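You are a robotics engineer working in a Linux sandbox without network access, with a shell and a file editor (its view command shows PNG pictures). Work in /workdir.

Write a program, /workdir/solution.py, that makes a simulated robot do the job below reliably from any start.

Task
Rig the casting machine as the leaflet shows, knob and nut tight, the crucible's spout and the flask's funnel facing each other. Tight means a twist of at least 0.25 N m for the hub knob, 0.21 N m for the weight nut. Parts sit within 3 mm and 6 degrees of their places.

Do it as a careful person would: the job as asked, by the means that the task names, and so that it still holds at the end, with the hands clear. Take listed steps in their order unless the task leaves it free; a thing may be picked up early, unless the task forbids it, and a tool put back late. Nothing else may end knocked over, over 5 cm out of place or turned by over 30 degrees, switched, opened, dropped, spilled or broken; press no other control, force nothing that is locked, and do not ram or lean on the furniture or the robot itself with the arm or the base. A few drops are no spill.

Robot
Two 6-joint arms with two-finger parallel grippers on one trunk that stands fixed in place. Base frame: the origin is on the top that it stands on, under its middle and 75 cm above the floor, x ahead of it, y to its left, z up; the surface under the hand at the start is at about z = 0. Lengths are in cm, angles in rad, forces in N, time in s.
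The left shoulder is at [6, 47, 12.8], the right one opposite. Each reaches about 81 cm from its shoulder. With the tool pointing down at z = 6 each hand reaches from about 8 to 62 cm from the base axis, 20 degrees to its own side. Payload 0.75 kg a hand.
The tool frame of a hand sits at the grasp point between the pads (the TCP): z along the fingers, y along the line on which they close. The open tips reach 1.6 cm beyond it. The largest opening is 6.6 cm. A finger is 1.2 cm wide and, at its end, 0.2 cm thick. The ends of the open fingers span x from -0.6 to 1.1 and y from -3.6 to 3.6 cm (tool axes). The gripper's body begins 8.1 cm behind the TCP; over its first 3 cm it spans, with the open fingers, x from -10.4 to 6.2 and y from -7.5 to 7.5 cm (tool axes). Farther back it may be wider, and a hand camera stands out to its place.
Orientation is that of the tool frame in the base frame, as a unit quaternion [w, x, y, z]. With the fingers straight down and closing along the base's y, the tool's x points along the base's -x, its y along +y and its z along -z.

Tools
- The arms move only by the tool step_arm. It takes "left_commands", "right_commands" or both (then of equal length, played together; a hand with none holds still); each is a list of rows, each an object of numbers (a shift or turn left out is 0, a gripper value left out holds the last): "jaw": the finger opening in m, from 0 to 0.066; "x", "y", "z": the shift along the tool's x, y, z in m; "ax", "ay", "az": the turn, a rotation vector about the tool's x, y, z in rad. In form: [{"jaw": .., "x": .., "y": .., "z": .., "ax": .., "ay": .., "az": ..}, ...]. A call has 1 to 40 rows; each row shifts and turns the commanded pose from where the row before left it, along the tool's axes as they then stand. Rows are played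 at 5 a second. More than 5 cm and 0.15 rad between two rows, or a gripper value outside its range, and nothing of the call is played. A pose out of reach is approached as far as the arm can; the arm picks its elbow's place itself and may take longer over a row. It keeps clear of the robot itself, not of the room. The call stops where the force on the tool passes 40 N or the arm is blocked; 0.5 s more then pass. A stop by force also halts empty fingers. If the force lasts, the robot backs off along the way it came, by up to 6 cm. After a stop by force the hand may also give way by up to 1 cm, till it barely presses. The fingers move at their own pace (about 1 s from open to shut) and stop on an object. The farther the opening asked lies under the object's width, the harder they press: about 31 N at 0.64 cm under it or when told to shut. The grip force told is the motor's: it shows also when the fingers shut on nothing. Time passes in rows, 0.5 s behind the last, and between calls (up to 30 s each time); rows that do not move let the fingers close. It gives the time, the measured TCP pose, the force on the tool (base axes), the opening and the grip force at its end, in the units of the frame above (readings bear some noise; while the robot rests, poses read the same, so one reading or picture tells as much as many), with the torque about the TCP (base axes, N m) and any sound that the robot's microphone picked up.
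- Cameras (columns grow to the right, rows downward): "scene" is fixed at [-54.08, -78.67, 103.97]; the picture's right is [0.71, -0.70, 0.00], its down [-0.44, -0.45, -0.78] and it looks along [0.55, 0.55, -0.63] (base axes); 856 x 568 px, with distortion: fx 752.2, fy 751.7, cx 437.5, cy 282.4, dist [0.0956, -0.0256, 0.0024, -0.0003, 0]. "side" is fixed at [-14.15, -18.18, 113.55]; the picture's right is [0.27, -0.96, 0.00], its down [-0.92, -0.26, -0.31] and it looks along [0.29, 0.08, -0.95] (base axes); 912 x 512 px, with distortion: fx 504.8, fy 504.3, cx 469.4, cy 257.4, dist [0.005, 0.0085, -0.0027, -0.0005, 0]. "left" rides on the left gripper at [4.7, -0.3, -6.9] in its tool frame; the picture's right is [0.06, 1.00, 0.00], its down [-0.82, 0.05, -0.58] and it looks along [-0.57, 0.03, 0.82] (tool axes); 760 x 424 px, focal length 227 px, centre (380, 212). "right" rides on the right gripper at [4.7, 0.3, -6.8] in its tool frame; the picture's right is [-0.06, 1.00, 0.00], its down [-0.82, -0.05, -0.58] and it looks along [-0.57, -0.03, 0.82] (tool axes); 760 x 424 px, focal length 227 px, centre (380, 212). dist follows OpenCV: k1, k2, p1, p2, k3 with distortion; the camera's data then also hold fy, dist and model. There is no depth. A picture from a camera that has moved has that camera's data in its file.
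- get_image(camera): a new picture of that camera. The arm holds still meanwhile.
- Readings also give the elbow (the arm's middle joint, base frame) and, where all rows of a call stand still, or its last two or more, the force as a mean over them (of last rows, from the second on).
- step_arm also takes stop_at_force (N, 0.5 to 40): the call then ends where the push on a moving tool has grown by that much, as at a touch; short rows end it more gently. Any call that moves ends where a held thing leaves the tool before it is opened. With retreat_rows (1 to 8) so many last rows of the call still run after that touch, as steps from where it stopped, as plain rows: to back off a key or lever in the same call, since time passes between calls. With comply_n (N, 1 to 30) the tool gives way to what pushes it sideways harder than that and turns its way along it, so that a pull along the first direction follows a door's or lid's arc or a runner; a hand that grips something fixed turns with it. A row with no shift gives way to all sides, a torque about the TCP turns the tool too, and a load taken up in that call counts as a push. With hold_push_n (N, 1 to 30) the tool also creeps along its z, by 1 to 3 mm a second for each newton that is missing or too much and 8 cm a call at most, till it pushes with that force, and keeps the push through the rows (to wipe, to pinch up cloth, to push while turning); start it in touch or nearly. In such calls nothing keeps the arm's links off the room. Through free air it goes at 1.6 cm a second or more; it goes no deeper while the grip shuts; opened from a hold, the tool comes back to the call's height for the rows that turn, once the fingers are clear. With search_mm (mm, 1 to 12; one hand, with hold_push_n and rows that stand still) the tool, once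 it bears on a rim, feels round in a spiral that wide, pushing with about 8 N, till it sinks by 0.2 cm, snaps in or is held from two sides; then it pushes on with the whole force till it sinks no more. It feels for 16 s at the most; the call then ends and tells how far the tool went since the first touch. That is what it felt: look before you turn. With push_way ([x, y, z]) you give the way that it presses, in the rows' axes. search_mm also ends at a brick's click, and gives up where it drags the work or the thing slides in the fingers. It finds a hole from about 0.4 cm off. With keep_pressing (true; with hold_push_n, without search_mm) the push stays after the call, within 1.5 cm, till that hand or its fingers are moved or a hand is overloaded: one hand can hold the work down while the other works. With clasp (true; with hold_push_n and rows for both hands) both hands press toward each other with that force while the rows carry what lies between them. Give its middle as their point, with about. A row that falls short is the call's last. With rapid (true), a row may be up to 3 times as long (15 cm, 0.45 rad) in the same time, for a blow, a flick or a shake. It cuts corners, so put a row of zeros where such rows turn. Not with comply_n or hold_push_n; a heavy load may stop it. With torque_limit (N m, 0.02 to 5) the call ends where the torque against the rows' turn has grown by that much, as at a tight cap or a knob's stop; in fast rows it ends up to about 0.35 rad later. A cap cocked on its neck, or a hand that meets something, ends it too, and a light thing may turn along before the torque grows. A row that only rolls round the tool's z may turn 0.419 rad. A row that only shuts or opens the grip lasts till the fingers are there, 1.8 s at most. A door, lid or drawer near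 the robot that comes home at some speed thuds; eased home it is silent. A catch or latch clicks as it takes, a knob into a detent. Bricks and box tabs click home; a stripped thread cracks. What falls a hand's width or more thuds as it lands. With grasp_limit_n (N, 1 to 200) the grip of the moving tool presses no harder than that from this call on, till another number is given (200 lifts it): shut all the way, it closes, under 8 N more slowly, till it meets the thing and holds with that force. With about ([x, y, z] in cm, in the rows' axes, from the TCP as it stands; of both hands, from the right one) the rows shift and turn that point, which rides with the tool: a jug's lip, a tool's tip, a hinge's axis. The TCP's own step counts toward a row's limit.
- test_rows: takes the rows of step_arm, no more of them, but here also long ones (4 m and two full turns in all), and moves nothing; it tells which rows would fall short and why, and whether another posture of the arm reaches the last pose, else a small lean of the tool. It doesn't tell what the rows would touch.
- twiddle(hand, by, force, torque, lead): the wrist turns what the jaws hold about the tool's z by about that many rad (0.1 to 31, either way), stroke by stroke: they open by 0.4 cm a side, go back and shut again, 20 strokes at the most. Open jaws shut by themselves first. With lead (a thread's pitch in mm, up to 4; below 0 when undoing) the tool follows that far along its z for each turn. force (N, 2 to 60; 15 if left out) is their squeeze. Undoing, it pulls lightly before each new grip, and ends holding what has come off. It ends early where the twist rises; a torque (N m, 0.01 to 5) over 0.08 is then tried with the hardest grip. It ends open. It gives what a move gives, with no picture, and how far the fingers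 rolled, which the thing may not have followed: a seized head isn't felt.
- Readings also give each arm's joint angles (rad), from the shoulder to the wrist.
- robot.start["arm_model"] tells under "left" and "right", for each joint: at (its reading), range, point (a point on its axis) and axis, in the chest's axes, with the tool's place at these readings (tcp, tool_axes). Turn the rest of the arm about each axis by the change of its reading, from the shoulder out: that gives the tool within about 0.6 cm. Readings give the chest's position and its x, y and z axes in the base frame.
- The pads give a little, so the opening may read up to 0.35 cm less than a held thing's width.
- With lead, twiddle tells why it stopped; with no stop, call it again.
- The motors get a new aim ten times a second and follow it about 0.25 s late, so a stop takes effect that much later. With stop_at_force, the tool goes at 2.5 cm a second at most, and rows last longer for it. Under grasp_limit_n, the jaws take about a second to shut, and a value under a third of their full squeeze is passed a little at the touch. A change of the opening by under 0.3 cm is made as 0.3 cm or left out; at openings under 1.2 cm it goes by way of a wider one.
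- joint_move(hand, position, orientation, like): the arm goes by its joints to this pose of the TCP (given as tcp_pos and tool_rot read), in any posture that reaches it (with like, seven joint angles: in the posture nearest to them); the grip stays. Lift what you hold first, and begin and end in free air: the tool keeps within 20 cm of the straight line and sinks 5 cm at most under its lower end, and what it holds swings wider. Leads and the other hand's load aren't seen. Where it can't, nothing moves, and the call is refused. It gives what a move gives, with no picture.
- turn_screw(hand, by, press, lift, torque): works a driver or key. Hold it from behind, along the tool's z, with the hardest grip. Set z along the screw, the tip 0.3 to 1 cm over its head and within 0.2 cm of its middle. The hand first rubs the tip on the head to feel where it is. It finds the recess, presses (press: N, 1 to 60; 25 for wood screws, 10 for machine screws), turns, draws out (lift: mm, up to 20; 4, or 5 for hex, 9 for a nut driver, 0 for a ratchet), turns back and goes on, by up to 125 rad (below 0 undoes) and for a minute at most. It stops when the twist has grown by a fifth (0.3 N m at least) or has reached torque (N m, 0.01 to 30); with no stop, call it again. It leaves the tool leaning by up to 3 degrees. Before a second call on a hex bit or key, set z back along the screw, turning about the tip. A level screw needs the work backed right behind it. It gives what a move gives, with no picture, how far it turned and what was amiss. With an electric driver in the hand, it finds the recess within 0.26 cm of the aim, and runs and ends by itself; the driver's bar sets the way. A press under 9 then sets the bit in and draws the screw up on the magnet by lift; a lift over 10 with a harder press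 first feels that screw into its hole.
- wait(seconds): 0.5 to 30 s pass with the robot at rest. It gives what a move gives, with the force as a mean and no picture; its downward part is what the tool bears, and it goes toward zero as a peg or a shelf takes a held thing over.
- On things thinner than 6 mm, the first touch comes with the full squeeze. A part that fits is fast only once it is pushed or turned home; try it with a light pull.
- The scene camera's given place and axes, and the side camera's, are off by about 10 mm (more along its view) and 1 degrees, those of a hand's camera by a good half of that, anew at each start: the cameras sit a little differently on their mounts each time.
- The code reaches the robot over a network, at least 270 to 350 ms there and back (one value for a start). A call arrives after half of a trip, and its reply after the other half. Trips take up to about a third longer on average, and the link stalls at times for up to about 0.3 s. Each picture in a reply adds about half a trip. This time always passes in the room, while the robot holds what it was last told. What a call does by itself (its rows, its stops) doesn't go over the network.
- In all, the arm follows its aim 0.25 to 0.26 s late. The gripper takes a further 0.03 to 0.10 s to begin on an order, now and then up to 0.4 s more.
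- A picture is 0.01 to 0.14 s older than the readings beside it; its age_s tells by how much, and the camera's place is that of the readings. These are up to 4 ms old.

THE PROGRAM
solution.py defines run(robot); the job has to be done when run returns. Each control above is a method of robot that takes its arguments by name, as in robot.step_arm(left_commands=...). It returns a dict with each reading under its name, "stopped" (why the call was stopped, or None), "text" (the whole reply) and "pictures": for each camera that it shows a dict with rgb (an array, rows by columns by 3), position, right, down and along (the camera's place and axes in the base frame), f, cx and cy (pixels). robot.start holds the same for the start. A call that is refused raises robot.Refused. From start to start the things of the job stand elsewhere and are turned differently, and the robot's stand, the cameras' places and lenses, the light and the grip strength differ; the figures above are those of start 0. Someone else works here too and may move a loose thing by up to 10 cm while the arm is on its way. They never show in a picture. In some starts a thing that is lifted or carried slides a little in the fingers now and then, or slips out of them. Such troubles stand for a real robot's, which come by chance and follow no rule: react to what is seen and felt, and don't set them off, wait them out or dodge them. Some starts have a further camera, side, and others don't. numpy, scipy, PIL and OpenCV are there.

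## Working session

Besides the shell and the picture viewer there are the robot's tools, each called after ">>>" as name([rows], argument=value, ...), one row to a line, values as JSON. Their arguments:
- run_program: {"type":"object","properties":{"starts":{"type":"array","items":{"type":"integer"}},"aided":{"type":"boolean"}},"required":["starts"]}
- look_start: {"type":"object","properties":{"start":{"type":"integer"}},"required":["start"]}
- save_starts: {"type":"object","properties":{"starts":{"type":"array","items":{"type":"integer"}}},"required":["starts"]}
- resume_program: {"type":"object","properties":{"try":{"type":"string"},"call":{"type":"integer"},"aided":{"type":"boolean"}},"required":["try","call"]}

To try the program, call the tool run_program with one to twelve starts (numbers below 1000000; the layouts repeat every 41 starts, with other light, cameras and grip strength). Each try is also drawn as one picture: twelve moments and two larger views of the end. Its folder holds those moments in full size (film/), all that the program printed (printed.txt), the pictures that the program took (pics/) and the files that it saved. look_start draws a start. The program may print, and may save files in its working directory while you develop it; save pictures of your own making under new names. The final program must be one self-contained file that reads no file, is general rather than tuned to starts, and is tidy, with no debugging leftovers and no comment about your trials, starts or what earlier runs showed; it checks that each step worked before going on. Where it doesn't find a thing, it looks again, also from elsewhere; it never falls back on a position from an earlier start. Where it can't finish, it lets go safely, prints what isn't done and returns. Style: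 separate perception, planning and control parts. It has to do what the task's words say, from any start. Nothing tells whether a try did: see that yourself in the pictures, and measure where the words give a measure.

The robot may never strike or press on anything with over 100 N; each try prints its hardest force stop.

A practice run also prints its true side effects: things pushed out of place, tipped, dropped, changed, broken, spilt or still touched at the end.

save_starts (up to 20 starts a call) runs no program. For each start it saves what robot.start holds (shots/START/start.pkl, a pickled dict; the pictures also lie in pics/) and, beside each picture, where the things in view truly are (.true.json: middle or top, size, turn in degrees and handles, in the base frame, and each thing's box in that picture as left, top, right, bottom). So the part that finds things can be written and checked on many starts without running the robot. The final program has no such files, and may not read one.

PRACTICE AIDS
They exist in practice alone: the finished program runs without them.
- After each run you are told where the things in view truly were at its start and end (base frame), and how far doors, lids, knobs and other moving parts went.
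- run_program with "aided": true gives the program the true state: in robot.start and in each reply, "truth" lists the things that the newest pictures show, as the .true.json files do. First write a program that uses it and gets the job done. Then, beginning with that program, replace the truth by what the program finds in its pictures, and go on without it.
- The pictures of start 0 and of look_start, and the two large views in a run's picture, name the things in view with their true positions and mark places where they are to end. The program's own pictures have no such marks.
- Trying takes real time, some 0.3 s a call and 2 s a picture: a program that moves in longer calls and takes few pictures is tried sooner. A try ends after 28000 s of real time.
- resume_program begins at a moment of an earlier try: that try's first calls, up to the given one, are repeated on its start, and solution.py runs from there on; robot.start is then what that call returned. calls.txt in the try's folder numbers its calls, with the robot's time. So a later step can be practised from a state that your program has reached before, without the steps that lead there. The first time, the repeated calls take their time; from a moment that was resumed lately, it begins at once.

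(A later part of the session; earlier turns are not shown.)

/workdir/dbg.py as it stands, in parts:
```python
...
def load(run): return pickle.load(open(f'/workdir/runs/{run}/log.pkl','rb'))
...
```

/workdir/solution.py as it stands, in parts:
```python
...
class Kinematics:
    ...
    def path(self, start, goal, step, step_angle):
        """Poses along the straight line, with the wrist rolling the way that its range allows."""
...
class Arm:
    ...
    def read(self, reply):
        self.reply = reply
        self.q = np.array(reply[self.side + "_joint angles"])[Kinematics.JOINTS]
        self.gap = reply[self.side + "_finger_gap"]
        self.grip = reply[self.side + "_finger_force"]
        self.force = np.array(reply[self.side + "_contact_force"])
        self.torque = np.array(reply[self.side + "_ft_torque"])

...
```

```bash
cd /workdir; cat src/f_find.py src/l_plan.py
```

```text
LOOSE, FLAT = np.array([1, 1, 1, 0.3, 0.3, 0.3]), np.array([1, 1, 1, 1e-3, 1e-3, 0.3])


class Plan:
    """A grid over the table top, onto which pictures are laid."""

    PITCH = 0.5
    LOW, HIGH = np.array([-10.0, -76.0]), np.array([74.0, 82.0])
    SPOTS = np.dstack(np.meshgrid(*map(np.arange, LOW, HIGH, (PITCH, PITCH)), indexing="ij"))
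    FARTHEST = 55.0

    def __init__(self, shots, known):
        """What the known things cover in the shots is left out."""
        self.shots = shots
        self.colours = [shot.colours * ~shot.silhouette([thing.body for thing in known], 2) for shot in shots]

    @classmethod
    def cells(cls, points):
        cells = np.round((points[..., :2] - cls.LOW) / cls.PITCH).astype(int)
        return tuple(np.moveaxis(np.clip(cells, 0, np.array(cls.SPOTS.shape[:2]) - 1), -1, 0))

    def layer(self, z):
        """The colour flags that each shot shows at each spot at the height z."""
        points = np.dstack([self.SPOTS, np.full(self.SPOTS.shape[:2], z)])
        return np.array([shot.look_up(colours, points) * (np.linalg.norm(points - shot.camera[:3, 3], axis=2) < self.FARTHEST)
                         for shot, colours in zip(self.shots, self.colours)])

    def share(self, colour, z):
        """The share of the shots that show the colour at each spot at the height z."""
        flags = self.layer(z)
        return (((flags & colour) > 0).sum(axis=0) / ((flags > 0).sum(axis=0) + 0.25)).astype(np.float32)

    def patches(self, kind, z, count, within=True):
        """The places, with their turns, that look most like a patch of this kind's colour and size."""
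        share, (length, width) = self.share(kind.colour, z), kind.patch
        yaws = np.arange(0, np.pi, 0.04) if length > 2 * width else [0.0]
        offsets = lattice((length / 2 + 2, length / 2 + 2, 0), self.PITCH)
        responses = []
        for yaw in yaws:
            along, across = np.abs(offsets @ turn(yaw * Z))[:, :2].T
            outside = np.hypot(np.maximum(along - (length - width) / 2, 0), across) - width / 2
            core, rim = outside < 0.1, (outside > 0.6) & (outside < 2)
            kernel = (core / core.sum() - 0.8 * rim / rim.sum()).reshape(int(len(offsets) ** 0.5), -1).T
            responses.append(cv2.filter2D(share, -1, kernel))
        response, turned = np.max(responses, axis=0) * within, np.argmax(responses, axis=0)
        for _ in range(count):
            peak = np.unravel_index(np.argmax(response), response.shape)
            if response[peak] < 0.12:
                return
            yield np.r_[self.SPOTS[peak], z], yaws[turned[peak]]
            response[np.linalg.norm(self.SPOTS - self.SPOTS[peak], axis=2) < max(0.4 * length, 2.5)] = 0


def attitudes(kind, yaw, tilts):
    """Rotations in which a thing may lie, leaning by each of the tilts."""
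    if kind is BAR:
        return [turn((yaw + end) * Z) @ turn(way * lean * X) for end in (0, np.pi) for lean in tilts for way in {1, -1 if lean else 1}]
    yaws = np.arange(0, kind.period - 0.01, np.pi / 12) if kind.period else [0.0]
    leans = [lean * np.array([np.cos(a), np.sin(a), 0]) for lean in tilts
             for a in np.linspace(0, 2 * np.pi, max(1, round(13 * np.sin(lean))), endpoint=False)]
    return [turn(lean) @ turn(yaw * Z) for lean in leans for yaw in yaws]


def cover(shots, kind, where, others):
    """The share of a thing's visible surface that has its colour."""
    skin = kind.shape.skin[kind.shape.skin[:, 2] > 7.7] if kind is ROD else kind.shape.skin
    middle = skin.mean(axis=0)
    points = apply(where, middle + 0.85 * (skin[::len(skin) // 150 + 1] - middle))
    flags = np.concatenate([shot.look_up(shot.colours, points[~shot.hidden(points, others)]) for shot in shots])
    return ((flags & kind.colour) > 0).sum() / max((flags > 0).sum(), 10)


def best_views(shots, point, count):
    """The shots that show a point from nearest by."""
    around = point + lattice(1.5, (1.5, 1.5, 3))
    merits = [(shot.look_up(shot.colours, around) > 0).mean() / np.linalg.norm(shot.camera[:3, 3] - point) for shot in shots]
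    return [shots[i] for i in np.argsort(merits)[::-1][:count] if merits[i] > 0.006]


def examine(shots, kind, spot, yaw, tilts, others=()):
    """Fits a thing of this kind to what shows at a spot; gives the likeliest Fit."""
    shape, large = kind.shape, kind.patch[0] > 10
    shots = best_views(shots, spot, 8 if large else 5)
    shifts = (lattice((4, 1.2, 0.75), (0.4, 0.2, 0.25), turn(yaw * Z)) if kind is BAR else
              lattice((3.6, 3.6, 1.5), (0.3, 0.3, 1.5)) if large else lattice((1.4, 1.4, 0.6), (0.2, 0.2, 0.3)))
    trials = []
    for rotation in attitudes(kind, yaw, tilts):
        guess = pose([*(spot - rotation @ kind.core)[:2], 0.6 - shape.lowest(rotation)], rotation)
        trials.append(slide(shots[:3], shape, guess, shifts, others))
    fits = [Fit(pose(spot))]
    for guess, _ in sorted(trials, key=lambda trial: -trial[1])[:5]:
        if large:
            guess = fit_edges(shots, shape, guess, [1, 1, 2, 0.2, 0.2, 0.2], others, (14, 10, 6, 4)).pose
        if kind is BAR:
            guess = slide(shots, shape, guess, lattice((6, 0.3, 0.3), 0.15, guess[:3, :3]), others)[0]
        fits.append(fit_edges(shots, shape, guess, LOOSE, others, (5, 3, 2)))
    return settle(shots, kind, max(fits, key=lambda fit: fit.support), others)


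def settle(shots, kind, fit, others):
    """The fit with its colour judged, or one that has the thing lie flat if that is about as good."""
    where = fit.pose
    if kind is FLASK:
        where = fit.pose = pose(where[:3, 3], turn(swing(where[:3, 2], Z - where[2, 0] * where[:3, 0])) @ where[:3, :3])
    if fit.count and tilt(where) < 0.5 and kind is not BASE:
        top = pose([0, 0, kind.shape.hulls[0][:, 2].max() * (kind is not FLASK)])
        guess = nudged(where @ top, np.r_[0, 0, 0, swing(where[:3, 2], Z)]) @ inverse(top)
        flat = fit_edges(shots, kind.shape, guess, FLAT, others, (4, 3, 2))
        fit = flat if flat.support > fit.support - 0.05 else fit
    fit.cover = cover(shots, kind, fit.pose, others) if fit.count else 0.0
    return fit


def opened(mask, *size):
    return cv2.morphologyEx(mask.astype(np.uint8), cv2.MORPH_OPEN, np.ones(size)) > 0


def grown(mask, *size):
    return cv2.dilate(mask.astype(np.uint8), np.ones(size)) > 0


def clutter(shots, known, top):
    """How high the things stand, at each spot of the plan, that are neither the base nor a part.

    What a shot shows bare table through is free, and so is what lies over a broad wooden board.
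    Whatever stands up from such a board may be thin and tall, and whatever stands wide across
    the far side is a leaflet that leans back.
    """
    plan = Plan(shots, known)
    wooden = ~grown(~grown(plan.share(WOOD, 1.0) > 0.4, 11, 11), 11, 11)
    boards = grown(opened(wooden, 15, 15), 5, 5)
    for i, colours in enumerate(plan.colours):
        bare, low = (~grown((colours & flags) == 0, 4, 4) for flags in (BARE, BARE | WOOD))
        plan.colours[i] = (colours & SEEN) * ((colours & BARE) == 0) + BARE * bare + WOOD * low

    def filled(z, free):
        flags = np.bitwise_or.reduce(plan.layer(z))
        return ((flags & SEEN) > 0) & ((flags & free) == 0)

    taken = np.zeros_like(top)
    for thing in known:
        taken[Plan.cells(apply(thing.pose, thing.shape.skin))] = True
    taken = grown(taken, 3, 3)
    foot = (opened(filled(0.4, BARE) & ~taken, 3, 3) | filled(0.8, BARE) & wooden) & (top | (Plan.SPOTS[..., 0] > 0))
    heights, stack = np.where(foot | opened(wooden, 15, 15), 1.0, 0.0), foot & ~taken
    for z in np.arange(1.6, 18, 0.8):
        stack = opened(foot & grown(stack, 3, 3) & np.where(boards | (z > 2.5), filled(z, WOOD), filled(z, BARE)), 3, 3)
        heights[stack] = z + 0.4
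    heights[opened((heights > 3.5) & boards, 3, 3)] = 17
    cards = grown(opened(filled(1.6, WOOD) & (Plan.SPOTS[..., 0] > 30), 9, 49), 9, 5) & foot
    return np.where(cards, np.minimum(CARD_SLOPE * Plan.PITCH * np.cumsum(cards, axis=0), CARD_HEIGHT), heights)


class Scene:
    """What is known of the room: the base, the parts, and whatever else stands on the table."""

    def __init__(self, eyes):
        self.eyes, self.things, self.base = eyes, [], None
        self.top = np.ones(Plan.SPOTS.shape[:2], bool)
        self.heights = np.zeros(self.top.shape)

    def all_of(self, kind):
        return [thing for thing in self.things if thing.kind is kind]

    def bodies(self, but=None, near=None):
        return [thing.body for thing in self.things if thing is not but
                and (near is None or np.linalg.norm(thing.middle - near) < thing.shape.ball[1] + 8)]

    def missing(self):
        return [kind for kind in PARTS if len(self.all_of(kind)) < kind.count]

    def obstacles(self, but=None, more=()):
        """Points on everything that stands on the table, but for one thing and with more bodies."""
        beside = cv2.erode(self.heights, np.ones((3, 3)))
        points = [np.c_[Plan.SPOTS[self.heights > 0], self.heights[self.heights > 0]]]
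        for z in np.arange(0.5, CARD_HEIGHT, 1.0):
            side = (self.heights > z) & (beside < z)
            points.append(np.c_[Plan.SPOTS[side], np.full(side.sum(), z)])
        points += [apply(where, shape.skin) for shape, where in self.bodies(but) + list(more)]
        return cKDTree(np.vstack(points))

    def find_base(self, shots):
        """Finds the base in each shot by itself, and learns the arms' errors from that; gives the shots that show it."""
        fits = {}
        for shot in shots:
            for spot, yaw in Plan([shot], []).patches(BASE, 2.0, 2):
                fit = examine([shot], BASE, spot, yaw, [0])
                if fit.support > 0.5 and fit.cover > 0.4 and fit.count > 200:
                    fits[shot] = fit
                    break
        agreeing = [[shot for shot in fits if np.all(abs(difference(fits[shot].pose, fit.pose)) < [7, 7, 7, 0.25, 0.25, 0.25])]
                    for fit in fits.values()]
        showing = max(agreeing, key=len, default=[])
        if showing:
            first = fits[showing[0]].pose
            self.base = Thing(BASE, pose(first[:3, 3] * [1, 1, 0], turn(heading(first[:3, 0]) * Z)))
            self.base.sigma = np.array([9, 9, 0.01, 1e-3, 1e-3, 1])
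            self.things = [self.base]
            for shot in showing:
                shot.camera = self.base.pose @ inverse(fits[shot].pose) @ shot.camera
            adjust(showing, self.things, self.eyes, (2, 2))
            for shot in set(shots) - set(showing):
                shot.camera = shot.eye.camera(shot.q)
        return showing

    def find_top(self, shots):
        """Finds how far the table top goes."""
        bare = cv2.morphologyEx((Plan(shots, []).share(BARE, 0) > 0.5).astype(np.uint8), cv2.MORPH_OPEN, np.ones((7, 7)))
        _, labels, stats, _ = cv2.connectedComponentsWithStats(bare)
        wide = bare * (stats[labels, cv2.CC_STAT_AREA] * Plan.PITCH ** 2 > 150).astype(np.uint8)
        self.top = cv2.fillConvexPoly(np.zeros_like(bare), cv2.convexHull(cv2.findNonZero(wide)), 1) > 0

    def find_parts(self, shots, kinds, tilts, within=True):
        """Adds the things of these kinds that the shots show; tells whether there were any."""
        before = len(self.things)
        for kind in kinds:
            doubtful, wanted = [], kind.count - len(self.all_of(kind))
            for spot, yaw in Plan(shots, self.things).patches(kind, kind.level, wanted + 5, self.top & within):
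                fit = examine(shots, kind, spot, yaw, tilts[:2] if kind is BAR else tilts[:1], self.bodies(near=spot))
                if fit.support > 0.62 and self.credible(kind, fit):
                    self.things.append(Thing(kind, (fit if kind.period else self.leaning(shots, kind, fit, tilts[:2])).pose))
                elif fit.cover > 0.5:
                    doubtful.append(fit)
                if len(self.all_of(kind)) == kind.count:
                    break
            for fit in sorted(doubtful, key=lambda fit: -fit.support * fit.cover)[:wanted + 1]:
                if len(self.all_of(kind)) < kind.count:
                    fit = self.leaning(shots, kind, fit, tilts)
                    if self.credible(kind, fit):
                        self.things.append(Thing(kind, fit.pose))
        return len(self.things) > before

    def refine(self, shots):
        """Fits the things, the cameras and the arms' errors to all the shots together."""
        adjust(shots, self.things, self.eyes, (6, 4, 3))
        for i, thing in enumerate(self.things):
            if thing is not self.base:
                views, others = best_views(shots, thing.core, 6), self.bodies(but=thing)
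                fit = fit_edges(views, thing.shape, thing.pose, LOOSE, others, (3, 2))
                self.things[i] = Thing(thing.kind, settle(views, thing.kind, fit, others).pose)
        adjust(shots, self.things, self.eyes, (2, 2))

    def leaning(self, shots, kind, fit, tilts):
        """The better of a fit and one that has the thing lean."""
        if kind is BAR or len(tilts) < 2:
            return fit
        spot = apply(fit.pose, kind.core)
        other = examine(shots, kind, spot, 0, tilts[1:], self.bodies(near=spot))
        return other if other.support > fit.support + 0.02 and self.credible(kind, other) else fit

    def credible(self, kind, fit):
        taken = any(np.linalg.norm(thing.core - apply(fit.pose, kind.core)) < 1.5 for thing in self.things)
        floor = fit.pose[2, 3] + kind.shape.lowest(fit.pose[:3, :3])
        return fit.support > 0.55 and fit.cover > 0.55 and fit.count > 90 and -0.6 < floor < 8 and not taken


# ======================================================================================
# Planning
# ======================================================================================

TURNS = np.arange(24) * np.pi / 12
PITCHES = np.radians([-45, -30, -15, 0, 15, 30, 45])
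UNFIT = 1e3


class Grip:
    """The ways to hold a kind of part: a table of tool poses in its frame, by pitch and by turn.

    The pads meet the part at the point at, with the tips staying at the height floor or over it;
    widths gives the part's width for each turn (in steps of TURNS) at which it can be held.
    """

    def __init__(self, kind, at, floor, widths, squeeze=200, pad=0.38):
        self.kind, self.squeeze, self.at = kind, squeeze, np.array(at, float)
        self.widths = np.array([widths.get(i % 12, 0.0) for i in range(len(TURNS))])
        self.poses = np.array([[self.grasp(pitch, angle, floor, pad) for angle in TURNS] for pitch in PITCHES])

    def grasp(self, pitch, angle, floor, pad):
        inset = np.clip((self.at[2] - floor - 0.53 * abs(np.sin(pitch))) / np.cos(pitch), 0.2, 1.6)
        rise = max(0.0, floor + 0.53 * abs(np.sin(pitch)) + inset * np.cos(pitch) - self.at[2])
        contact = pose(self.at + rise * Z, turn(angle * Z) @ FINGERS_DOWN @ turn(pitch * Y))
        return contact @ pose([-(0.38 if pitch else pad), 0, inset - 1.6])

    @staticmethod
    def opening(width):
        return min(round(float(width) + 1.2, 1), 6.6)


def all_round(width):
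    return dict.fromkeys(range(12), width)


GRIPS = {grip.kind: grip for grip in (
    Grip(BAR, (BAR_BALANCE, 0, 0.7), 0.2, {0: 3.6}),
    Grip(WASHER, (0, 0, 0.5), 0.18, all_round(3.0)),
    Grip(KNOB, (0, 0, 1.5), 0.5, all_round(4.0), pad=0.0),
    Grip(WEIGHT, (0, 0, 0.8), 0.25, all_round(4.6)),
    Grip(NUT, (0, 0, 1.1), 0.25, all_round(3.0), pad=0.0),
    Grip(CARRIAGE, (0, 0, 0.6), 0.2, {0: 4.8, 6: 4.8}),
    Grip(CRADLE, (0, 0, 1.6), 0.6, {0: 5.2}),
    Grip(FLASK, (0, 0, 0), -0.65, {0: 5.0}),
    Grip(CRUCIBLE, (0, 0, 3.65), 2.7, dict.fromkeys((0, 1, 2, 10, 11), 4.85), squeeze=15),
    Grip(ROD, (0, 0, 9.2), 8.3, all_round(1.4)))}


class Step:
    """One step of the leaflet: a part goes to a place on its carrier, along a way that begins entry above it."""

    def __init__(self, kind, carrier, place, entry, twist=0.0):
        self.kind, self.carrier, self.place, self.entry, self.twist = kind, carrier, pose(place), entry, twist
        self.period = 2 * np.pi if kind is FLASK else kind.period


def on_spindle(kind, z, twist=0.0):
    return Step(kind, BASE, (0, 0, z), SPINDLE_TOP - z, twist)


def on_stud(kind, z, twist=0.0):
    return Step(kind, BAR, (STUD, 0, z), STUD_TOP - z, twist)


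STEPS = [on_spindle(BAR, HUB_TOP),
         on_spindle(WASHER, HUB_TOP + BAR_THICKNESS),
         on_spindle(KNOB, HUB_TOP + BAR_THICKNESS + 0.8, twist=0.25),
         *(on_stud(WEIGHT, BAR_THICKNESS + 1.4 * i) for i in range(WEIGHT.count)),
         on_stud(NUT, BAR_THICKNESS + 1.4 * WEIGHT.count, twist=0.21),
         Step(CARRIAGE, BAR, (CARRIAGE_AT, 0, BAR_THICKNESS), 0.8),
         Step(CRADLE, BAR, (CRADLE_AT, 0, BAR_THICKNESS), 0.8),
         Step(FLASK, BAR, (PLATE_AT - 2.77, 0, BAR_THICKNESS + 3.62), 1.0),
         Step(CRUCIBLE, BAR, (CARRIAGE_AT, 0, BAR_THICKNESS + 0.9), 0.9),
         Step(ROD, BASE, (*SOCKET, 1.0), SOCKET_TOP - 1.0)]


def shortfall(gap, wanted):
    return np.maximum(wanted - gap, 0)


def backed(tools, by):
    """Tool poses drawn back along their own axes."""
    return tools @ pose(-by * Z)


def lifted(tools, by):
    return pose(by * Z) @ tools


def grasp_costs(kins, grip, where, obstacles, rise):
    """How awkward it is for each arm to hold a part at where in each way, and to come there from rise above."""
    tools = where @ grip.poses
    leeway = np.array([np.minimum(kin.leeway(tools), kin.leeway(lifted(tools, rise))) for kin in kins])
    costs = np.where((leeway > 0) & (grip.widths > 0) & (tools[..., 2, 2] < -0.55), shortfall(leeway, 1.5), UNFIT)
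    for width in set(grip.widths) - {0}:
        chosen = (costs.min(axis=0) < UNFIT) & (grip.widths == width)
        if chosen.any():
            fingers = finger_sweep(width, grip.opening(width))
            tips = np.minimum(*(fingers.clearance(lifted(tools[chosen], by), obstacles) for by in (0, rise)))
            body = np.minimum(*(HAND.clearance(lifted(tools[chosen], by), obstacles) for by in (0, rise)))
            costs[:, chosen] += (2 * shortfall(tips, 0.5) + 40 * shortfall(tips, 0.08)
                                 + 2 * shortfall(body, 1.6) + 15 * shortfall(body, 0.5))
    return costs + 2 * np.arccos(np.clip(-tools[..., 2, 2], -1, 1)) ** 2


def mount_costs(kins, step, target, obstacles):
    """grasp_costs at a step's place, each way of holding taking the best of the turns at which the part fits there.

    Also gives that turn, in steps of TURNS.
    """
    costs = grasp_costs(kins, GRIPS[step.kind], target, obstacles, step.entry + 1.0)
    costs += np.where(PITCHES == 0, 0, UNFIT if step.twist else 1 + 4 * PITCHES ** 2)[:, None]
    if step.twist:
        costs += np.array([abs(kin.wrist_angles(target @ GRIPS[step.kind].poses)[1]) for kin in kins])
    turns = np.arange(0, len(TURNS), max(1, round(step.period / TURNS[1])))
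    options = np.array([np.roll(costs, -k, axis=2) for k in turns])
    return options.min(axis=0), turns[options.argmin(axis=0)]


def pulled_in(kin, tool, margin=0.5):
    """The pose, drawn toward or pushed away from the shoulder until the arm reaches it; None if it never does."""
    out = unit((kin.wrist(tool) - kin.shoulder) * [1, 1, 0])
    for by in sorted(np.arange(-25, 15, 0.5), key=abs):
        if kin.leeway(shifted(tool, by * out)) >= margin:
            return shifted(tool, by * out)
    return None


def route(kin, start, goal, obstacles, gap, load=None):
    """The shortest of some ways between two poses that keeps the hand and its load (shape, pose) clear."""
    bodies = [(HAND, np.eye(4)), (finger_sweep(0.0, float(np.ceil(gap))), np.eye(4))] + ([load] if load else [])

    def room(poses):
        return np.min([shape.clearance(poses @ local, obstacles) for shape, local in bodies], axis=0)

    wanted = min(2.5, *(room(np.array([start, goal])) - 0.05))
    best, best_cost = None, np.inf
    for height, radius in [(None, None)] + [(h, r) for h in (12, 16, 20, 24, 28) for r in (None, 40, 30)]:
        stops = [pulled_in(kin, lifted(end, max(height - end[2, 3], 0)), min(0.5, kin.leeway(end)))
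                 for end in (start, goal)] if height else []
        if any(stop is None for stop in stops):
            continue
        if radius:
            middle = kin.path(*stops, 3.0, 0.1)
            middle = middle[len(middle) // 2]
            out = (kin.wrist(middle) - kin.shoulder) * [1, 1, 0]
            stops.insert(1, shifted(middle, radius * unit(out) - out))
        legs = zip([start] + stops, stops + [goal])
        poses = np.array([t for a, b in legs if np.abs(a - b).max() > 1e-3 for t in kin.path(a, b, 2.5, 0.105)] or [goal])
        ends = np.min([np.linalg.norm(poses[:, :3, 3] - end[:3, 3], axis=1) for end in (start, goal)], axis=0)
        cost = (shortfall(room(poses), np.minimum(wanted + 0.25 * ends, 2.5)).max()
                + 5 * shortfall(kin.leeway(poses), min(0, kin.leeway(start))).max())
        if cost < best_cost - 0.05:
            best, best_cost = poses, cost
        if cost == 0:
            break
    return best, best_cost
```

```bash
cd /workdir; cat src/p_arm.py x_log.py x4.py off.py offscene.py dbg.py build.py; cat /tmp/p.py
```

```text
# ======================================================================================
# Control
# ======================================================================================

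class Blocked(Exception):
    """A move could not be made, or was stopped."""


class Arm:
    """Moves one arm, making up for the sag and the friction of its soft joints.

    Each joint trails its aim by an amount that depends on the way it last moved, so the
    aim is led by that amount.
    """

    OPEN = 6.6

    def __init__(self, robot, side):
        self.robot, self.side = robot, side
        self.model = Kinematics(robot.start, side)
        self.read(robot.start)
        self.aim = self.q + np.mean(self.lag(self.q), axis=0)
        picture = robot.start["pictures"][side]
        axes = Rotation.from_matrix(np.column_stack([picture[key] for key in ("right", "down", "along")])).as_matrix()
        self.eye = Eye(self.model, inverse(self.model.forward(self.q)[0]) @ pose(picture["position"], axes))

    @property
    def kin(self):
        return self.eye.kin

    @property
    def tool(self):
        return self.kin.forward(self.q)[0]

    def picture(self):
        return self.robot.get_image(camera=self.side)["pictures"][self.side]

    def read(self, reply):
        self.reply = reply
        self.q = np.array(reply[self.side + "_joint angles"])[Kinematics.JOINTS]
        self.gap = reply[self.side + "_finger_gap"]
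        self.grip = reply[self.side + "_finger_force"]
        self.force = np.array(reply[self.side + "_contact_force"])
        self.torque = np.array(reply[self.side + "_ft_torque"])

    def lag(self, q):
        """How far each joint's aim leads its angle while it turns backward, and forward."""
        load = np.clip(q[1] + 0.15, -0.3, 0.6)
        sag = np.array([0, -13 - 11 * load, -7, 0, -3, 0]) * 1e-3
        half = np.array([5.2, 7.5 + 9 * load, 7.8, 2.2, 2.0, 6.0]) * 1e-3
        return sag - half, sag + half

    def rows_along(self, poses):
        """Rows that lead the joints through the poses, the last aim, and the joints' last ways."""
        q, lead = self.q, self.aim - self.q
        before = self.model.forward(self.aim)[0]
        rows = []
        for t in poses:
            following = self.kin.solve(t, q)
            way = np.sign(following - q) * (np.abs(following - q) > 3e-4 / len(poses))
            low, high = self.lag(following)
            lead = np.where(way > 0, high, np.where(way < 0, low, np.clip(lead, low, high)))
            q = following
            after = self.model.forward(q + lead)[0]
            rows += self.rows(inverse(before) @ after)
            before = after
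        return rows, q + lead, way

    @staticmethod
    def rows(step):
        """A step in the tool's frame as rows that are short enough."""
        shift, rotvec = step[:3, 3], rotvec_of(step)
        count = int(max(np.linalg.norm(shift) / 4.8, np.linalg.norm(rotvec) / 0.145)) + 1
        return [dict(zip(("x", "y", "z", "ax", "ay", "az"),
                         map(float, np.r_[turn(-rotvec * i / count) @ shift / 100, rotvec] / count)))
                for i in range(count)]

    def play(self, rows, **options):
        """Plays rows as they are; tells whether all of them were played."""
        self.read(self.robot.step_arm(**{self.side + "_commands": rows}, **options))
        whole = not self.reply["stopped"] and "out of reach" not in self.reply["text"]
        if not whole:
            self.aim = self.q.copy()
        return whole

    def follow(self, poses, gap=None, rest=0, free=True, **options):
        """Leads the tool through poses; tells whether it got through."""
        rows, aim, way = self.rows_along(poses)
        if gap is not None:
            rows[0]["jaw"] = float(gap) / 100
        before, rows = self.q, rows + [{"x": 0.0}] * rest
        if not all(self.play(rows[first:first + 40], **options) for first in range(0, len(rows), 40)):
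            return False
        self.aim = aim
        if free:
            low, high = self.lag(self.q)
            moved = way * (self.q - before) > 1e-3 if len(poses) < 3 else way != 0
            lead = np.clip(aim - self.q, low, high)
            self.aim = self.q + np.where(moved, np.where(way > 0, high, low), lead)
        return True

    def move(self, goal, step=3.0, **options):
        """Moves the tool along a straight line, at step cm a row."""
        if not self.follow(self.kin.path(self.tool, goal, step, 0.105), **options):
            raise Blocked("the %s arm was held up" % self.side)
import pickle, time
np.set_printoptions(precision=2,suppress=True,linewidth=170)
def err(A,g): return (A.tool[:3,3]-g[:3,3])*10, np.degrees(rotvec_of(A.tool[:3,:3]@g[:3,:3].T))
SURVEY=[(33,22,24,0,0),(35,26,23,0,0.45),(30,10,23,-90,0.1),(30,30,24,-80,-0.1),(25,12,24,-170,0.0),(17,20,23,-175,0.3),(31,30,24,90,0.0),(32,46,24,85,0.25)]
def survey(robot):
    L=Arm(robot,'left'); R=Arm(robot,'right'); shots=[]
    R.move(tool_pose([28,-45,30],0))
    for A,sg in ((L,1),(R,-1)):
        got=[]
        for k,(x,y,z,yaw,nod) in enumerate(SURVEY):
            A.move(tool_pose([x,sg*y,z],sg*np.radians(yaw))@pose(rotation=turn(-nod*Y)),rest=4); got.append((A.picture(),A.q))
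        A.move(tool_pose([28,sg*45,30],0))
        A.eye.find_mount([p for p,q in got],A.gap)
        mine=[Shot(p,A.eye,q,6.6) for p,q in got]; A.eye.find_table_tint(mine); shots+=mine
    S=Scene([L.eye,R.eye]); S.find_base(shots); S.find_top(shots)
    for k in range(3):
        new=S.find_parts(shots,S.missing(),[0,0.35,0.7,1.1,1.57] if k else [0,0.35])
        if not new and k: break
        S.refine(shots)
    print('missing',[k.name for k in S.missing()])
    S.heights=clutter(shots,S.things,S.top)
    return L,R,S,shots
def dump_state(L,R,S,f='state.pkl'):
    pickle.dump(dict(eyes=[(A.eye.mount,A.eye.errors,A.eye.table_tint) for A in(L,R)],things=[(t.kind.name,t.pose) for t in S.things],top=S.top,heights=S.heights,start={k:v for k,v in L.robot.start.items()}),open(f,'wb'))
def run(robot):
    L,R,S,shots=survey(robot); dump_state(L,R,S); log=[]
    def horiz(roll): return pose([25,-20,24],turn(-np.pi/2*X)@turn(roll*Z)@FINGERS_DOWN)
    L.move(tool_pose([25,0,26],0)); L.move(horiz(0),rest=3)
    R.move(tool_pose([30,-35,37],np.pi/2)); R.move(tool_pose([24,-17,38],np.pi/2)@pose(rotation=turn(-0.1*Y)),rest=4)
    for gap,rolls in((6.6,(0,-45,-90,-135)),(3.0,(-90,0,45,90))):
      for roll in rolls:
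        try:
            q=L.kin.solve(horiz(0),L.q) if roll==0 and not log else q0
            q0=q; qq=q+np.radians(roll)*np.eye(6)[5]
            n=int(abs(qq[5]-L.q[5])/0.12)+1
            L.follow([L.kin.forward(L.q+(qq-L.q)*(i+1)/n)[0] for i in range(n)],gap=gap,rest=6)
            log.append(dict(pic=R.picture(),cam=R.eye.camera(R.q),tool=L.tool,gap=L.gap,mount=L.eye.mount))
        except Exception as e: print(roll,e)
    pickle.dump(log,open('log.pkl','wb'))
# offline helpers on survey logs
from dbg import *
import time,types
SH=dict(base=base_shape(),bar=bar_shape(),washer=washer_shape(),weight=weight_shape(),knob=knob_shape(),nut=nut_shape(),carriage=carriage_shape(),cradle=cradle_shape(),flask=flask_shape(),crucible=crucible_shape(),rod=rod_shape())
names={'casting arm':'bar','thick washer':'washer','counterweight':'weight','hub knob':'knob','weight nut':'nut','stop rod':'rod','flask cradle':'cradle','plaster flask':'flask','crucible carriage':'carriage','crucible':'crucible'}
def all_truth(d):
    out={}
    for T in [d['start']['truth']]+[e['truth'] for e in d['log'] if e.get('truth')]:
        for t in T: out[(t['name'],)+tuple(np.round(np.array(t['centre'])/1.5) if t['name']=='counterweight' else ())]=t
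    return list(out.values())
def truth_pose(t):
    c=np.array(t['centre'],float); R=Rz(t['yaw']); o=c-[0,0,t['size'][2]/2]; n=names.get(t['name'])
    if n=='crucible': o-=R[:,0]*0.75
    if n=='bar': o-=R[:,0]*1.8
    if n=='flask': o=c
    return pose(o,R)
def nominal_mount(start,side):
    p=start['pictures'][side]; kin=Kinematics(start,side)
    q=np.array(start[side+'_joint angles'])[Kinematics.JOINTS]
    cam=pose(p['position'],Rotation.from_matrix(np.column_stack([p['right'],p['down'],p['along']])).as_matrix())
    return inverse(kin.forward(q)[0])@cam
def shots_of(d,verbose=False):
    eyes={}; shots=[]
    for side in('left','right'):
        E=eyes[side]=Eye(Kinematics(d['start'],side),nominal_mount(d['start'],side)); m0=E.mount
        es=[e for e in d['log'] if e['side']==side and e['tag']=='survey']
        F=E.find_mount([e['pic'] for e in es],np.mean([e['r'][side+'_finger_gap'] for e in es]))
        if verbose: print(side,'mount %.2f'%F.support,difference(E.mount,m0)*[1,1,1,57,57,57],np.sqrt(np.diag(F.spread))*[1,1,1,57,57,57])
        for e in es: shots.append(Shot(e['pic'],E,np.array(e['r'][side+'_joint angles'])[Kinematics.JOINTS],6.6))
    return eyes,shots
RUNS=[0,2,3,5,6,10,11,15,16,22,29]
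KIND=dict(base=BASE,bar=BAR,washer=WASHER,weight=WEIGHT,knob=KNOB,nut=NUT,carriage=CARRIAGE,cradle=CRADLE,flask=FLASK,crucible=CRUCIBLE,rod=ROD)
def truth_of(T,kind,p):
    c=[t for t in T if KIND.get(names.get(t['name'])) is kind]
    if not c: return None,99
    m=apply(p,kind.shape.ball[0]); t=min(c,key=lambda t:np.linalg.norm(m-t['centre'])); return t,np.linalg.norm(m-t['centre'])
# builds scenes from survey logs and caches them
from off import *
import sys,os
def scene_of(s,fresh=False):
    f='runs/010_start%d/scene.pkl'%s; d=load('010_start%d'%s); eyes,shots=shots_of(d)
    S=Scene(list(eyes.values()))
    if fresh or not os.path.exists(f):
        for E in eyes.values(): E.find_table_tint([v for v in shots if v.eye is E])
        S.find_base(shots); S.find_top(shots)
        for k in range(3):
            if not S.find_parts(shots,S.missing(),[0,0.35,0.7,1.1,1.57] if k else [0,0.35]) and k: break
            S.refine(shots)
        S.heights=clutter(shots,S.things,S.top)
        pickle.dump(([(t.kind.name,t.pose) for t in S.things],S.top,S.heights,[E.errors for E in S.eyes]),open(f,'wb'))
    th,S.top,S.heights,errs=pickle.load(open(f,'rb')); K={k.name:k for k in PARTS+(BASE,)}
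    S.things=[Thing(K[n],T) for n,T in th]; S.base=S.things[0]
    for E,e in zip(S.eyes,errs): E.nudge(e-E.errors)
    return S
if __name__=='__main__':
    for s in map(int,sys.argv[1:]): scene_of(s,True)
from lib import *
import pickle
np.set_printoptions(precision=2,suppress=True,linewidth=170)
def overlay(view,items,scale=3,crop=True,pad=15,size=None,others=()):
    im=cv2.resize(view.rgb[:,:,::-1],None,fx=scale,fy=scale,interpolation=cv2.INTER_CUBIC); allp=[]
    for k,(s,T) in enumerate(items):
        pts,_=view.outline(s,T,[it for j,it in enumerate(items) if j!=k]+list(others))
        px=view.pixel(apply(T,pts)); allp.append(px)
        for u in px: cv2.circle(im,tuple(np.round(((u+0.5)*scale-0.5)*16).astype(int)),12,[(255,0,255),(0,255,255),(255,255,0),(0,255,0)][k%4],-1,cv2.LINE_AA,4)
    px=np.vstack(allp)
    if crop and len(px):
        lo=np.clip(px.min(0)-pad,0,view.size).astype(int)*scale; hi=np.clip(px.max(0)+pad,0,view.size).astype(int)*scale
        im=im[lo[1]:hi[1],lo[0]:hi[0]]
    im=np.ascontiguousarray(im[::-1,::-1])
    if size:
        k=min(size[0]/im.shape[1],size[1]/im.shape[0]); im=cv2.resize(im,None,fx=k,fy=k,interpolation=cv2.INTER_AREA)
        out=np.zeros((size[1],size[0],3),np.uint8); out[:im.shape[0],:im.shape[1]]=im[:size[1],:size[0]]; im=out
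    return im
def grid(ims,n,f='/tmp/m.png'):
    ims=list(ims)
    while len(ims)%n: ims.append(ims[0]*0)
    cv2.imwrite(f,np.vstack([np.hstack(ims[i:i+n]) for i in range(0,len(ims),n)]))
def load(run): return pickle.load(open(f'/workdir/runs/{run}/log.pkl','rb'))
def Rz(d): return turn(np.radians(d)*Z)
import sys,glob
src=''.join(open(f).read() for f in sorted(glob.glob('/workdir/src/*.py')))
open('/workdir/lib.py','w').write(src)
for f in sys.argv[1:]: src+='\n\n'+open(f).read()
open('/workdir/solution.py','w').write(src)
from offscene import *
for s in RUNS:
    S=scene_of(s); kins=[E.kin for E in S.eyes]; t0=time.time(); out=[]; done=[]
    for st in STEPS:
        T=(S.base if st.carrier is BASE else S.all_of(BAR)[0]).pose@st.place
        th=[t for t in S.all_of(st.kind) if t not in done][0]; ob=S.obstacles(th)
        P=grasp_costs(kins,GRIPS[st.kind],th.pose,ob,3); M,k=mount_costs(kins,st,T,ob); C=P+M
        i=np.unravel_index(C.argmin(),C.shape)
        out.append('%s %.0f/%.0f/%.0f'%(st.kind.name.split()[-1][:4],min(P.min(),99),min(M.min(),99),min(C.min(),99)))
        th.pose=T; done.append(th)
    print(s,' '.join(out),'%.1fs'%(time.time()-t0))
```

View /workdir/start0/pics/000_scene.png

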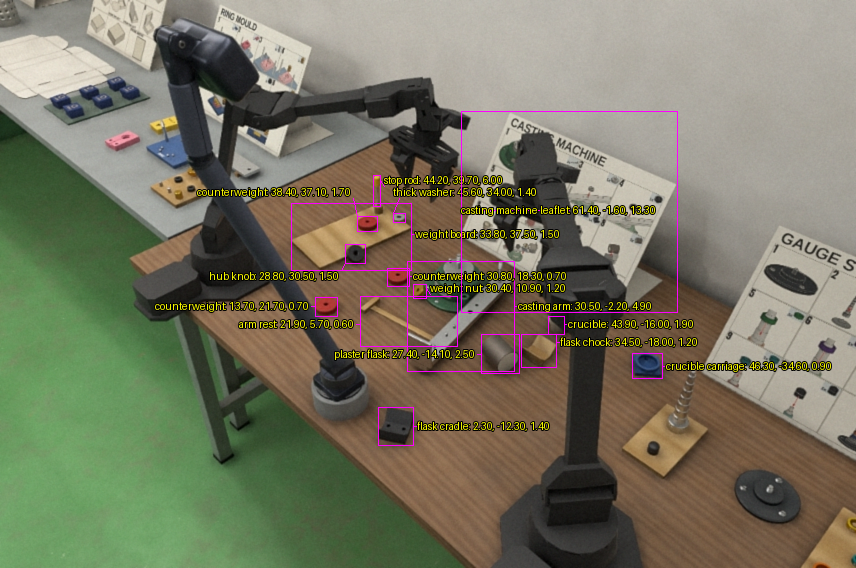

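```bash
cd /workdir; ls runs/012_start2 runs/012_start2/pics | head -40; head -8 runs/012_start2/calls.txt | cut -c1-200; df -h /workdir | tail -1; du -sh runs; cat shots/0/pics/000_scene.true.json | head -c 1500; ./py - <<'E'
import pickle
d=pickle.load(open('runs/012_start2/state.pkl','rb'))
print(d['start'].keys()); print(d['start']['pictures']['left'].keys())
E
```

```text
runs/012_start2:
calls.txt
film
film.png
log.pkl
pics
printed.txt
solution.py
state.pkl

runs/012_start2/pics:
000_left.json
000_left.png
000_right.json
000_right.png
000_scene.json
000_scene.png
000_side.json
000_side.png
004_left.json
004_left.png
006_left.json
006_left.png
009_left.json
009_left.png
011_left.json
011_left.png
014_left.json
014_left.png
016_left.json
016_left.png
020_left.json
020_left.png
023_left.json
023_left.png
027_right.json
027_right.png
029_right.json
029_right.png
032_right.json
1 3.4 s step_arm
2 5.4 s step_arm
3 5.8 s get_image
4 8.7 s step_arm
5 9.0 s get_image
6 14.9 s step_arm
7 15.3 s get_image
8 18.6 s step_arm
/dev/vda        252G  2.7G   79G   4% /
988M	runs
{"time_s": 0.0, "things": [{"name": "casting arm", "centre": [30.5, -2.2, 4.9], "size": [32.0, 5.4, 7.4], "yaw": -170.0, "tilt": 0, "foot_top_z": [1.1, 8.6], "box": [407, 261, 514, 371]}, {"name": "thick washer", "centre": [45.6, 34.0, 1.4], "size": [3.0, 3.0, 0.8], "yaw": 72.0, "tilt": 0, "foot_top_z": [1.0, 1.8], "box": [393, 213, 405, 222]}, {"name": "counterweight", "centre": [30.8, 18.3, 0.7], "size": [4.6, 4.6, 1.4], "yaw": -105.0, "tilt": 0, "foot_top_z": [0.0, 1.4], "box": [387, 268, 409, 286]}, {"name": "counterweight", "centre": [13.7, 21.7, 0.7], "size": [4.6, 4.6, 1.4], "yaw": -9.0, "tilt": 0, "foot_top_z": [0.0, 1.4], "box": [315, 297, 337, 316]}, {"name": "counterweight", "centre": [38.4, 37.1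, 1.7], "size": [4.6, 4.6, 1.4], "yaw": 7.0, "tilt": 0, "foot_top_z": [1.0, 2.4], "box": [357, 216, 377, 231]}, {"name": "stop rod", "centre": [44.2, 39.7, 6.0], "size": [1.4, 1.4, 10.0], "yaw": -97.0, "tilt": 0, "foot_top_z": [1.0, 11.0], "box": [373, 175, 380, 206]}, {"name": "flask cradle", "centre": [2.3, -12.3, 1.4], "size": [4.8, 5.2, 2.7], "yaw": -60.0, "tilt": 0, "foot_top_z": [0.0, 2.7], "box": [378, 407, 413, 445]}, {"name": "plaster flask", "centre": [27.4, -14.1, 2.5], "size": [5.5, 5.0, 5.0], "yaw": -104.0, "tilt": 0, "foot_top_z": [0.0, 5.0], "box": [481, 334, 519, 373]}, {"name": "crucible carriage", "centre": [46.3, -34.6, 0.9], "size": [4.8, 4.8, 1.8], "yaw": 40.0, "tilt": 0, "foot_top_z": [0.0, 1.8], "box": [632, 353, 662, 378]}, {"name": "crucible", "centdict_keys(['stopped', 'text', 'clock', 'left_tcp_pos', 'left_tool_rot', 'left_contact_force', 'left_ft_torque', 'left_finger_gap', 'left_finger_force', 'left_joint angles', 'left_elbow', 'right_tcp_pos', 'right_tool_rot', 'right_contact_force', 'right_ft_torque', 'right_finger_gap', 'right_finger_force', 'right_joint angles', 'right_elbow', 'chest position', 'chest axes', 'truth', 'pictures', 'arm_model'])
dict_keys(['position', 'right', 'down', 'along', 'f', 'cx', 'cy', 'age_s', 'rgb'])
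```

```bash
cd /workdir; cat > x_dev.py <<'E'
import pickle, time, os, traceback, sys
np.set_printoptions(precision=2,suppress=True,linewidth=170)
class EndOfRecord(BaseException): pass
def records(folder):
    with open(folder+'/record.pkl','rb') as f:
        while True:
            try: yield pickle.load(f)
            except EOFError: return
class Refused(Exception): pass
class Proxy:
    """records the replies; can replay the first calls of an earlier record"""
    def __init__(self,robot,folder=None,upto=10**9,record=True):
        self.robot=robot; self.n=0; self.upto=upto if folder else 0; self.truth={}; self.last=None
        self.Refused=robot.Refused if robot else Refused
        self.old=records(folder) if folder else None
        self.start=next(self.old) if folder else dict(robot.start)
        self.f=open('record.pkl','wb') if record else None
        self.save(self.start); self.note(self.start)
    def save(self,x):
        if self.f: pickle.dump(x,self.f); self.f.flush()
    def note(self,r):
        self.last=r
        if r.get('truth'): self.truth=r['truth']
    def __getattr__(self,name):
        def call(**kw):
            self.n+=1
            if self.n<=self.upto:
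                try: oname,okw,r=next(self.old)
                except StopIteration: raise EndOfRecord()
                if oname!=name: print('REPLAY MISMATCH',self.n,oname,name); raise EndOfRecord()
            else:
                if self.robot is None: raise EndOfRecord()
                try: r=dict(getattr(self.robot,name)(**kw))
                except self.robot.Refused as e: r=dict(refused=str(e))
            self.save((name,kw,r))
            if 'refused' in r: raise self.Refused(r['refused'])
            self.note(r); return r
        return call
PROXY=None
def D(*a):
    if PROXY.n>=PROXY.upto or PROXY.robot is None: print('[%d]'%PROXY.n,*a,flush=True)
def mmdeg(d): return np.round(d*[10,10,10,57.3,57.3,57.3],1)
def run(robot):
    global PROXY
    cfg=open('/workdir/resume.txt').read().split() if os.path.exists('/workdir/resume.txt') and 'arm_model' not in robot.start or robot.start['clock']>0.5 else []
    PROXY=Proxy(robot,'/workdir/runs/'+cfg[0],int(cfg[1])) if cfg else Proxy(robot)
    t0=time.process_time()
    try: main(PROXY)
    except Exception: traceback.print_exc(file=sys.stdout)
    import resource
    print('calls',PROXY.n,'cpu %.0f'%(time.process_time()-t0),'MB',resource.getrusage(0).ru_maxrss//1024)
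E
cat > replay.py <<'E'
# ./py replay.py RUN [upto] : runs solution.py offline on a record
import sys
src=open('/workdir/solution.py').read()
G={'__name__':'sol'}; exec(compile(src,'solution.py','exec'),G)
def play(run,upto=10**9):
    G['PROXY']=G['Proxy'](None,'/workdir/runs/'+run,upto,record=False)
    try: G['main'](G['PROXY'])
    except G['EndOfRecord'] as e:
        tb=e.__traceback__; fr=[]
        while tb: fr.append(tb.tb_frame); tb=tb.tb_next
        return fr
if __name__=='__main__': play(sys.argv[1],*map(int,sys.argv[2:]))
E
ls runs; ./py - <<'E'
import pickle
d=pickle.load(open('runs/010_start3/log.pkl','rb'))
print(d['log'][0].keys()); print(d['log'][0]['r']['text'] if 'text' in d['log'][0]['r'] else d['log'][0]['r'].keys())
E
```

```text
003_start1
004_start1
005_start1
005_start28
006_start1
007_start1
007_start28
008_start1
009_start1
009_start27
009_start28
009_start39
010_start0
010_start10
010_start11
010_start15
010_start16
010_start2
010_start22
010_start29
010_start3
010_start5
010_start6
010_start7
011_start2
012_start2
dict_keys(['side', 'tag', 'pic', 'r', 'tool', 'truth'])
clock: 1.6
left_tcp_pos: [34.19, 8.77, 24.92]
left_tool_rot: [-0.007, 0.003, 1.0, 0.01]
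left_contact_force: [0.8, -1.5, 0.7]
left_mean force: [1.65, -1.7, 1.24]
left_ft_torque: [0.01, 0.03, 0.0]
left_finger_gap: 6.6
left_finger_force: 0.0
left_joint angles: [0.935, 0.478, 0.0, 0.815, 0.0, 1.871, 0.929]
left_elbow: [17.31, 31.61, 36.7]
right_tcp_pos: [30.22, -18.24, 25.12]
right_tool_rot: [-0.007, -0.003, 1.0, -0.007]
right_contact_force: [0.0, 0.4, -0.7]
right_mean force: [-0.02, 0.15, -0.16]
right_ft_torque: [-0.01, 0.01, 0.0]
right_finger_gap: 6.6
right_finger_force: 0.0
right_joint angles: [0.869, 0.073, 0.0, 1.403, 0.003, 1.684, 0.864]
right_elbow: [11.19, -40.8, 42.3]
left joints allow a turn about the tool's z of: [3.84, -2.094]
chest position: [0.02, -0.0, 12.79]
chest axes: [[1.0, 0.0, 0.0], [0.0, 1.0, 0.0], [0.0, 0.0, 1.0]]
```

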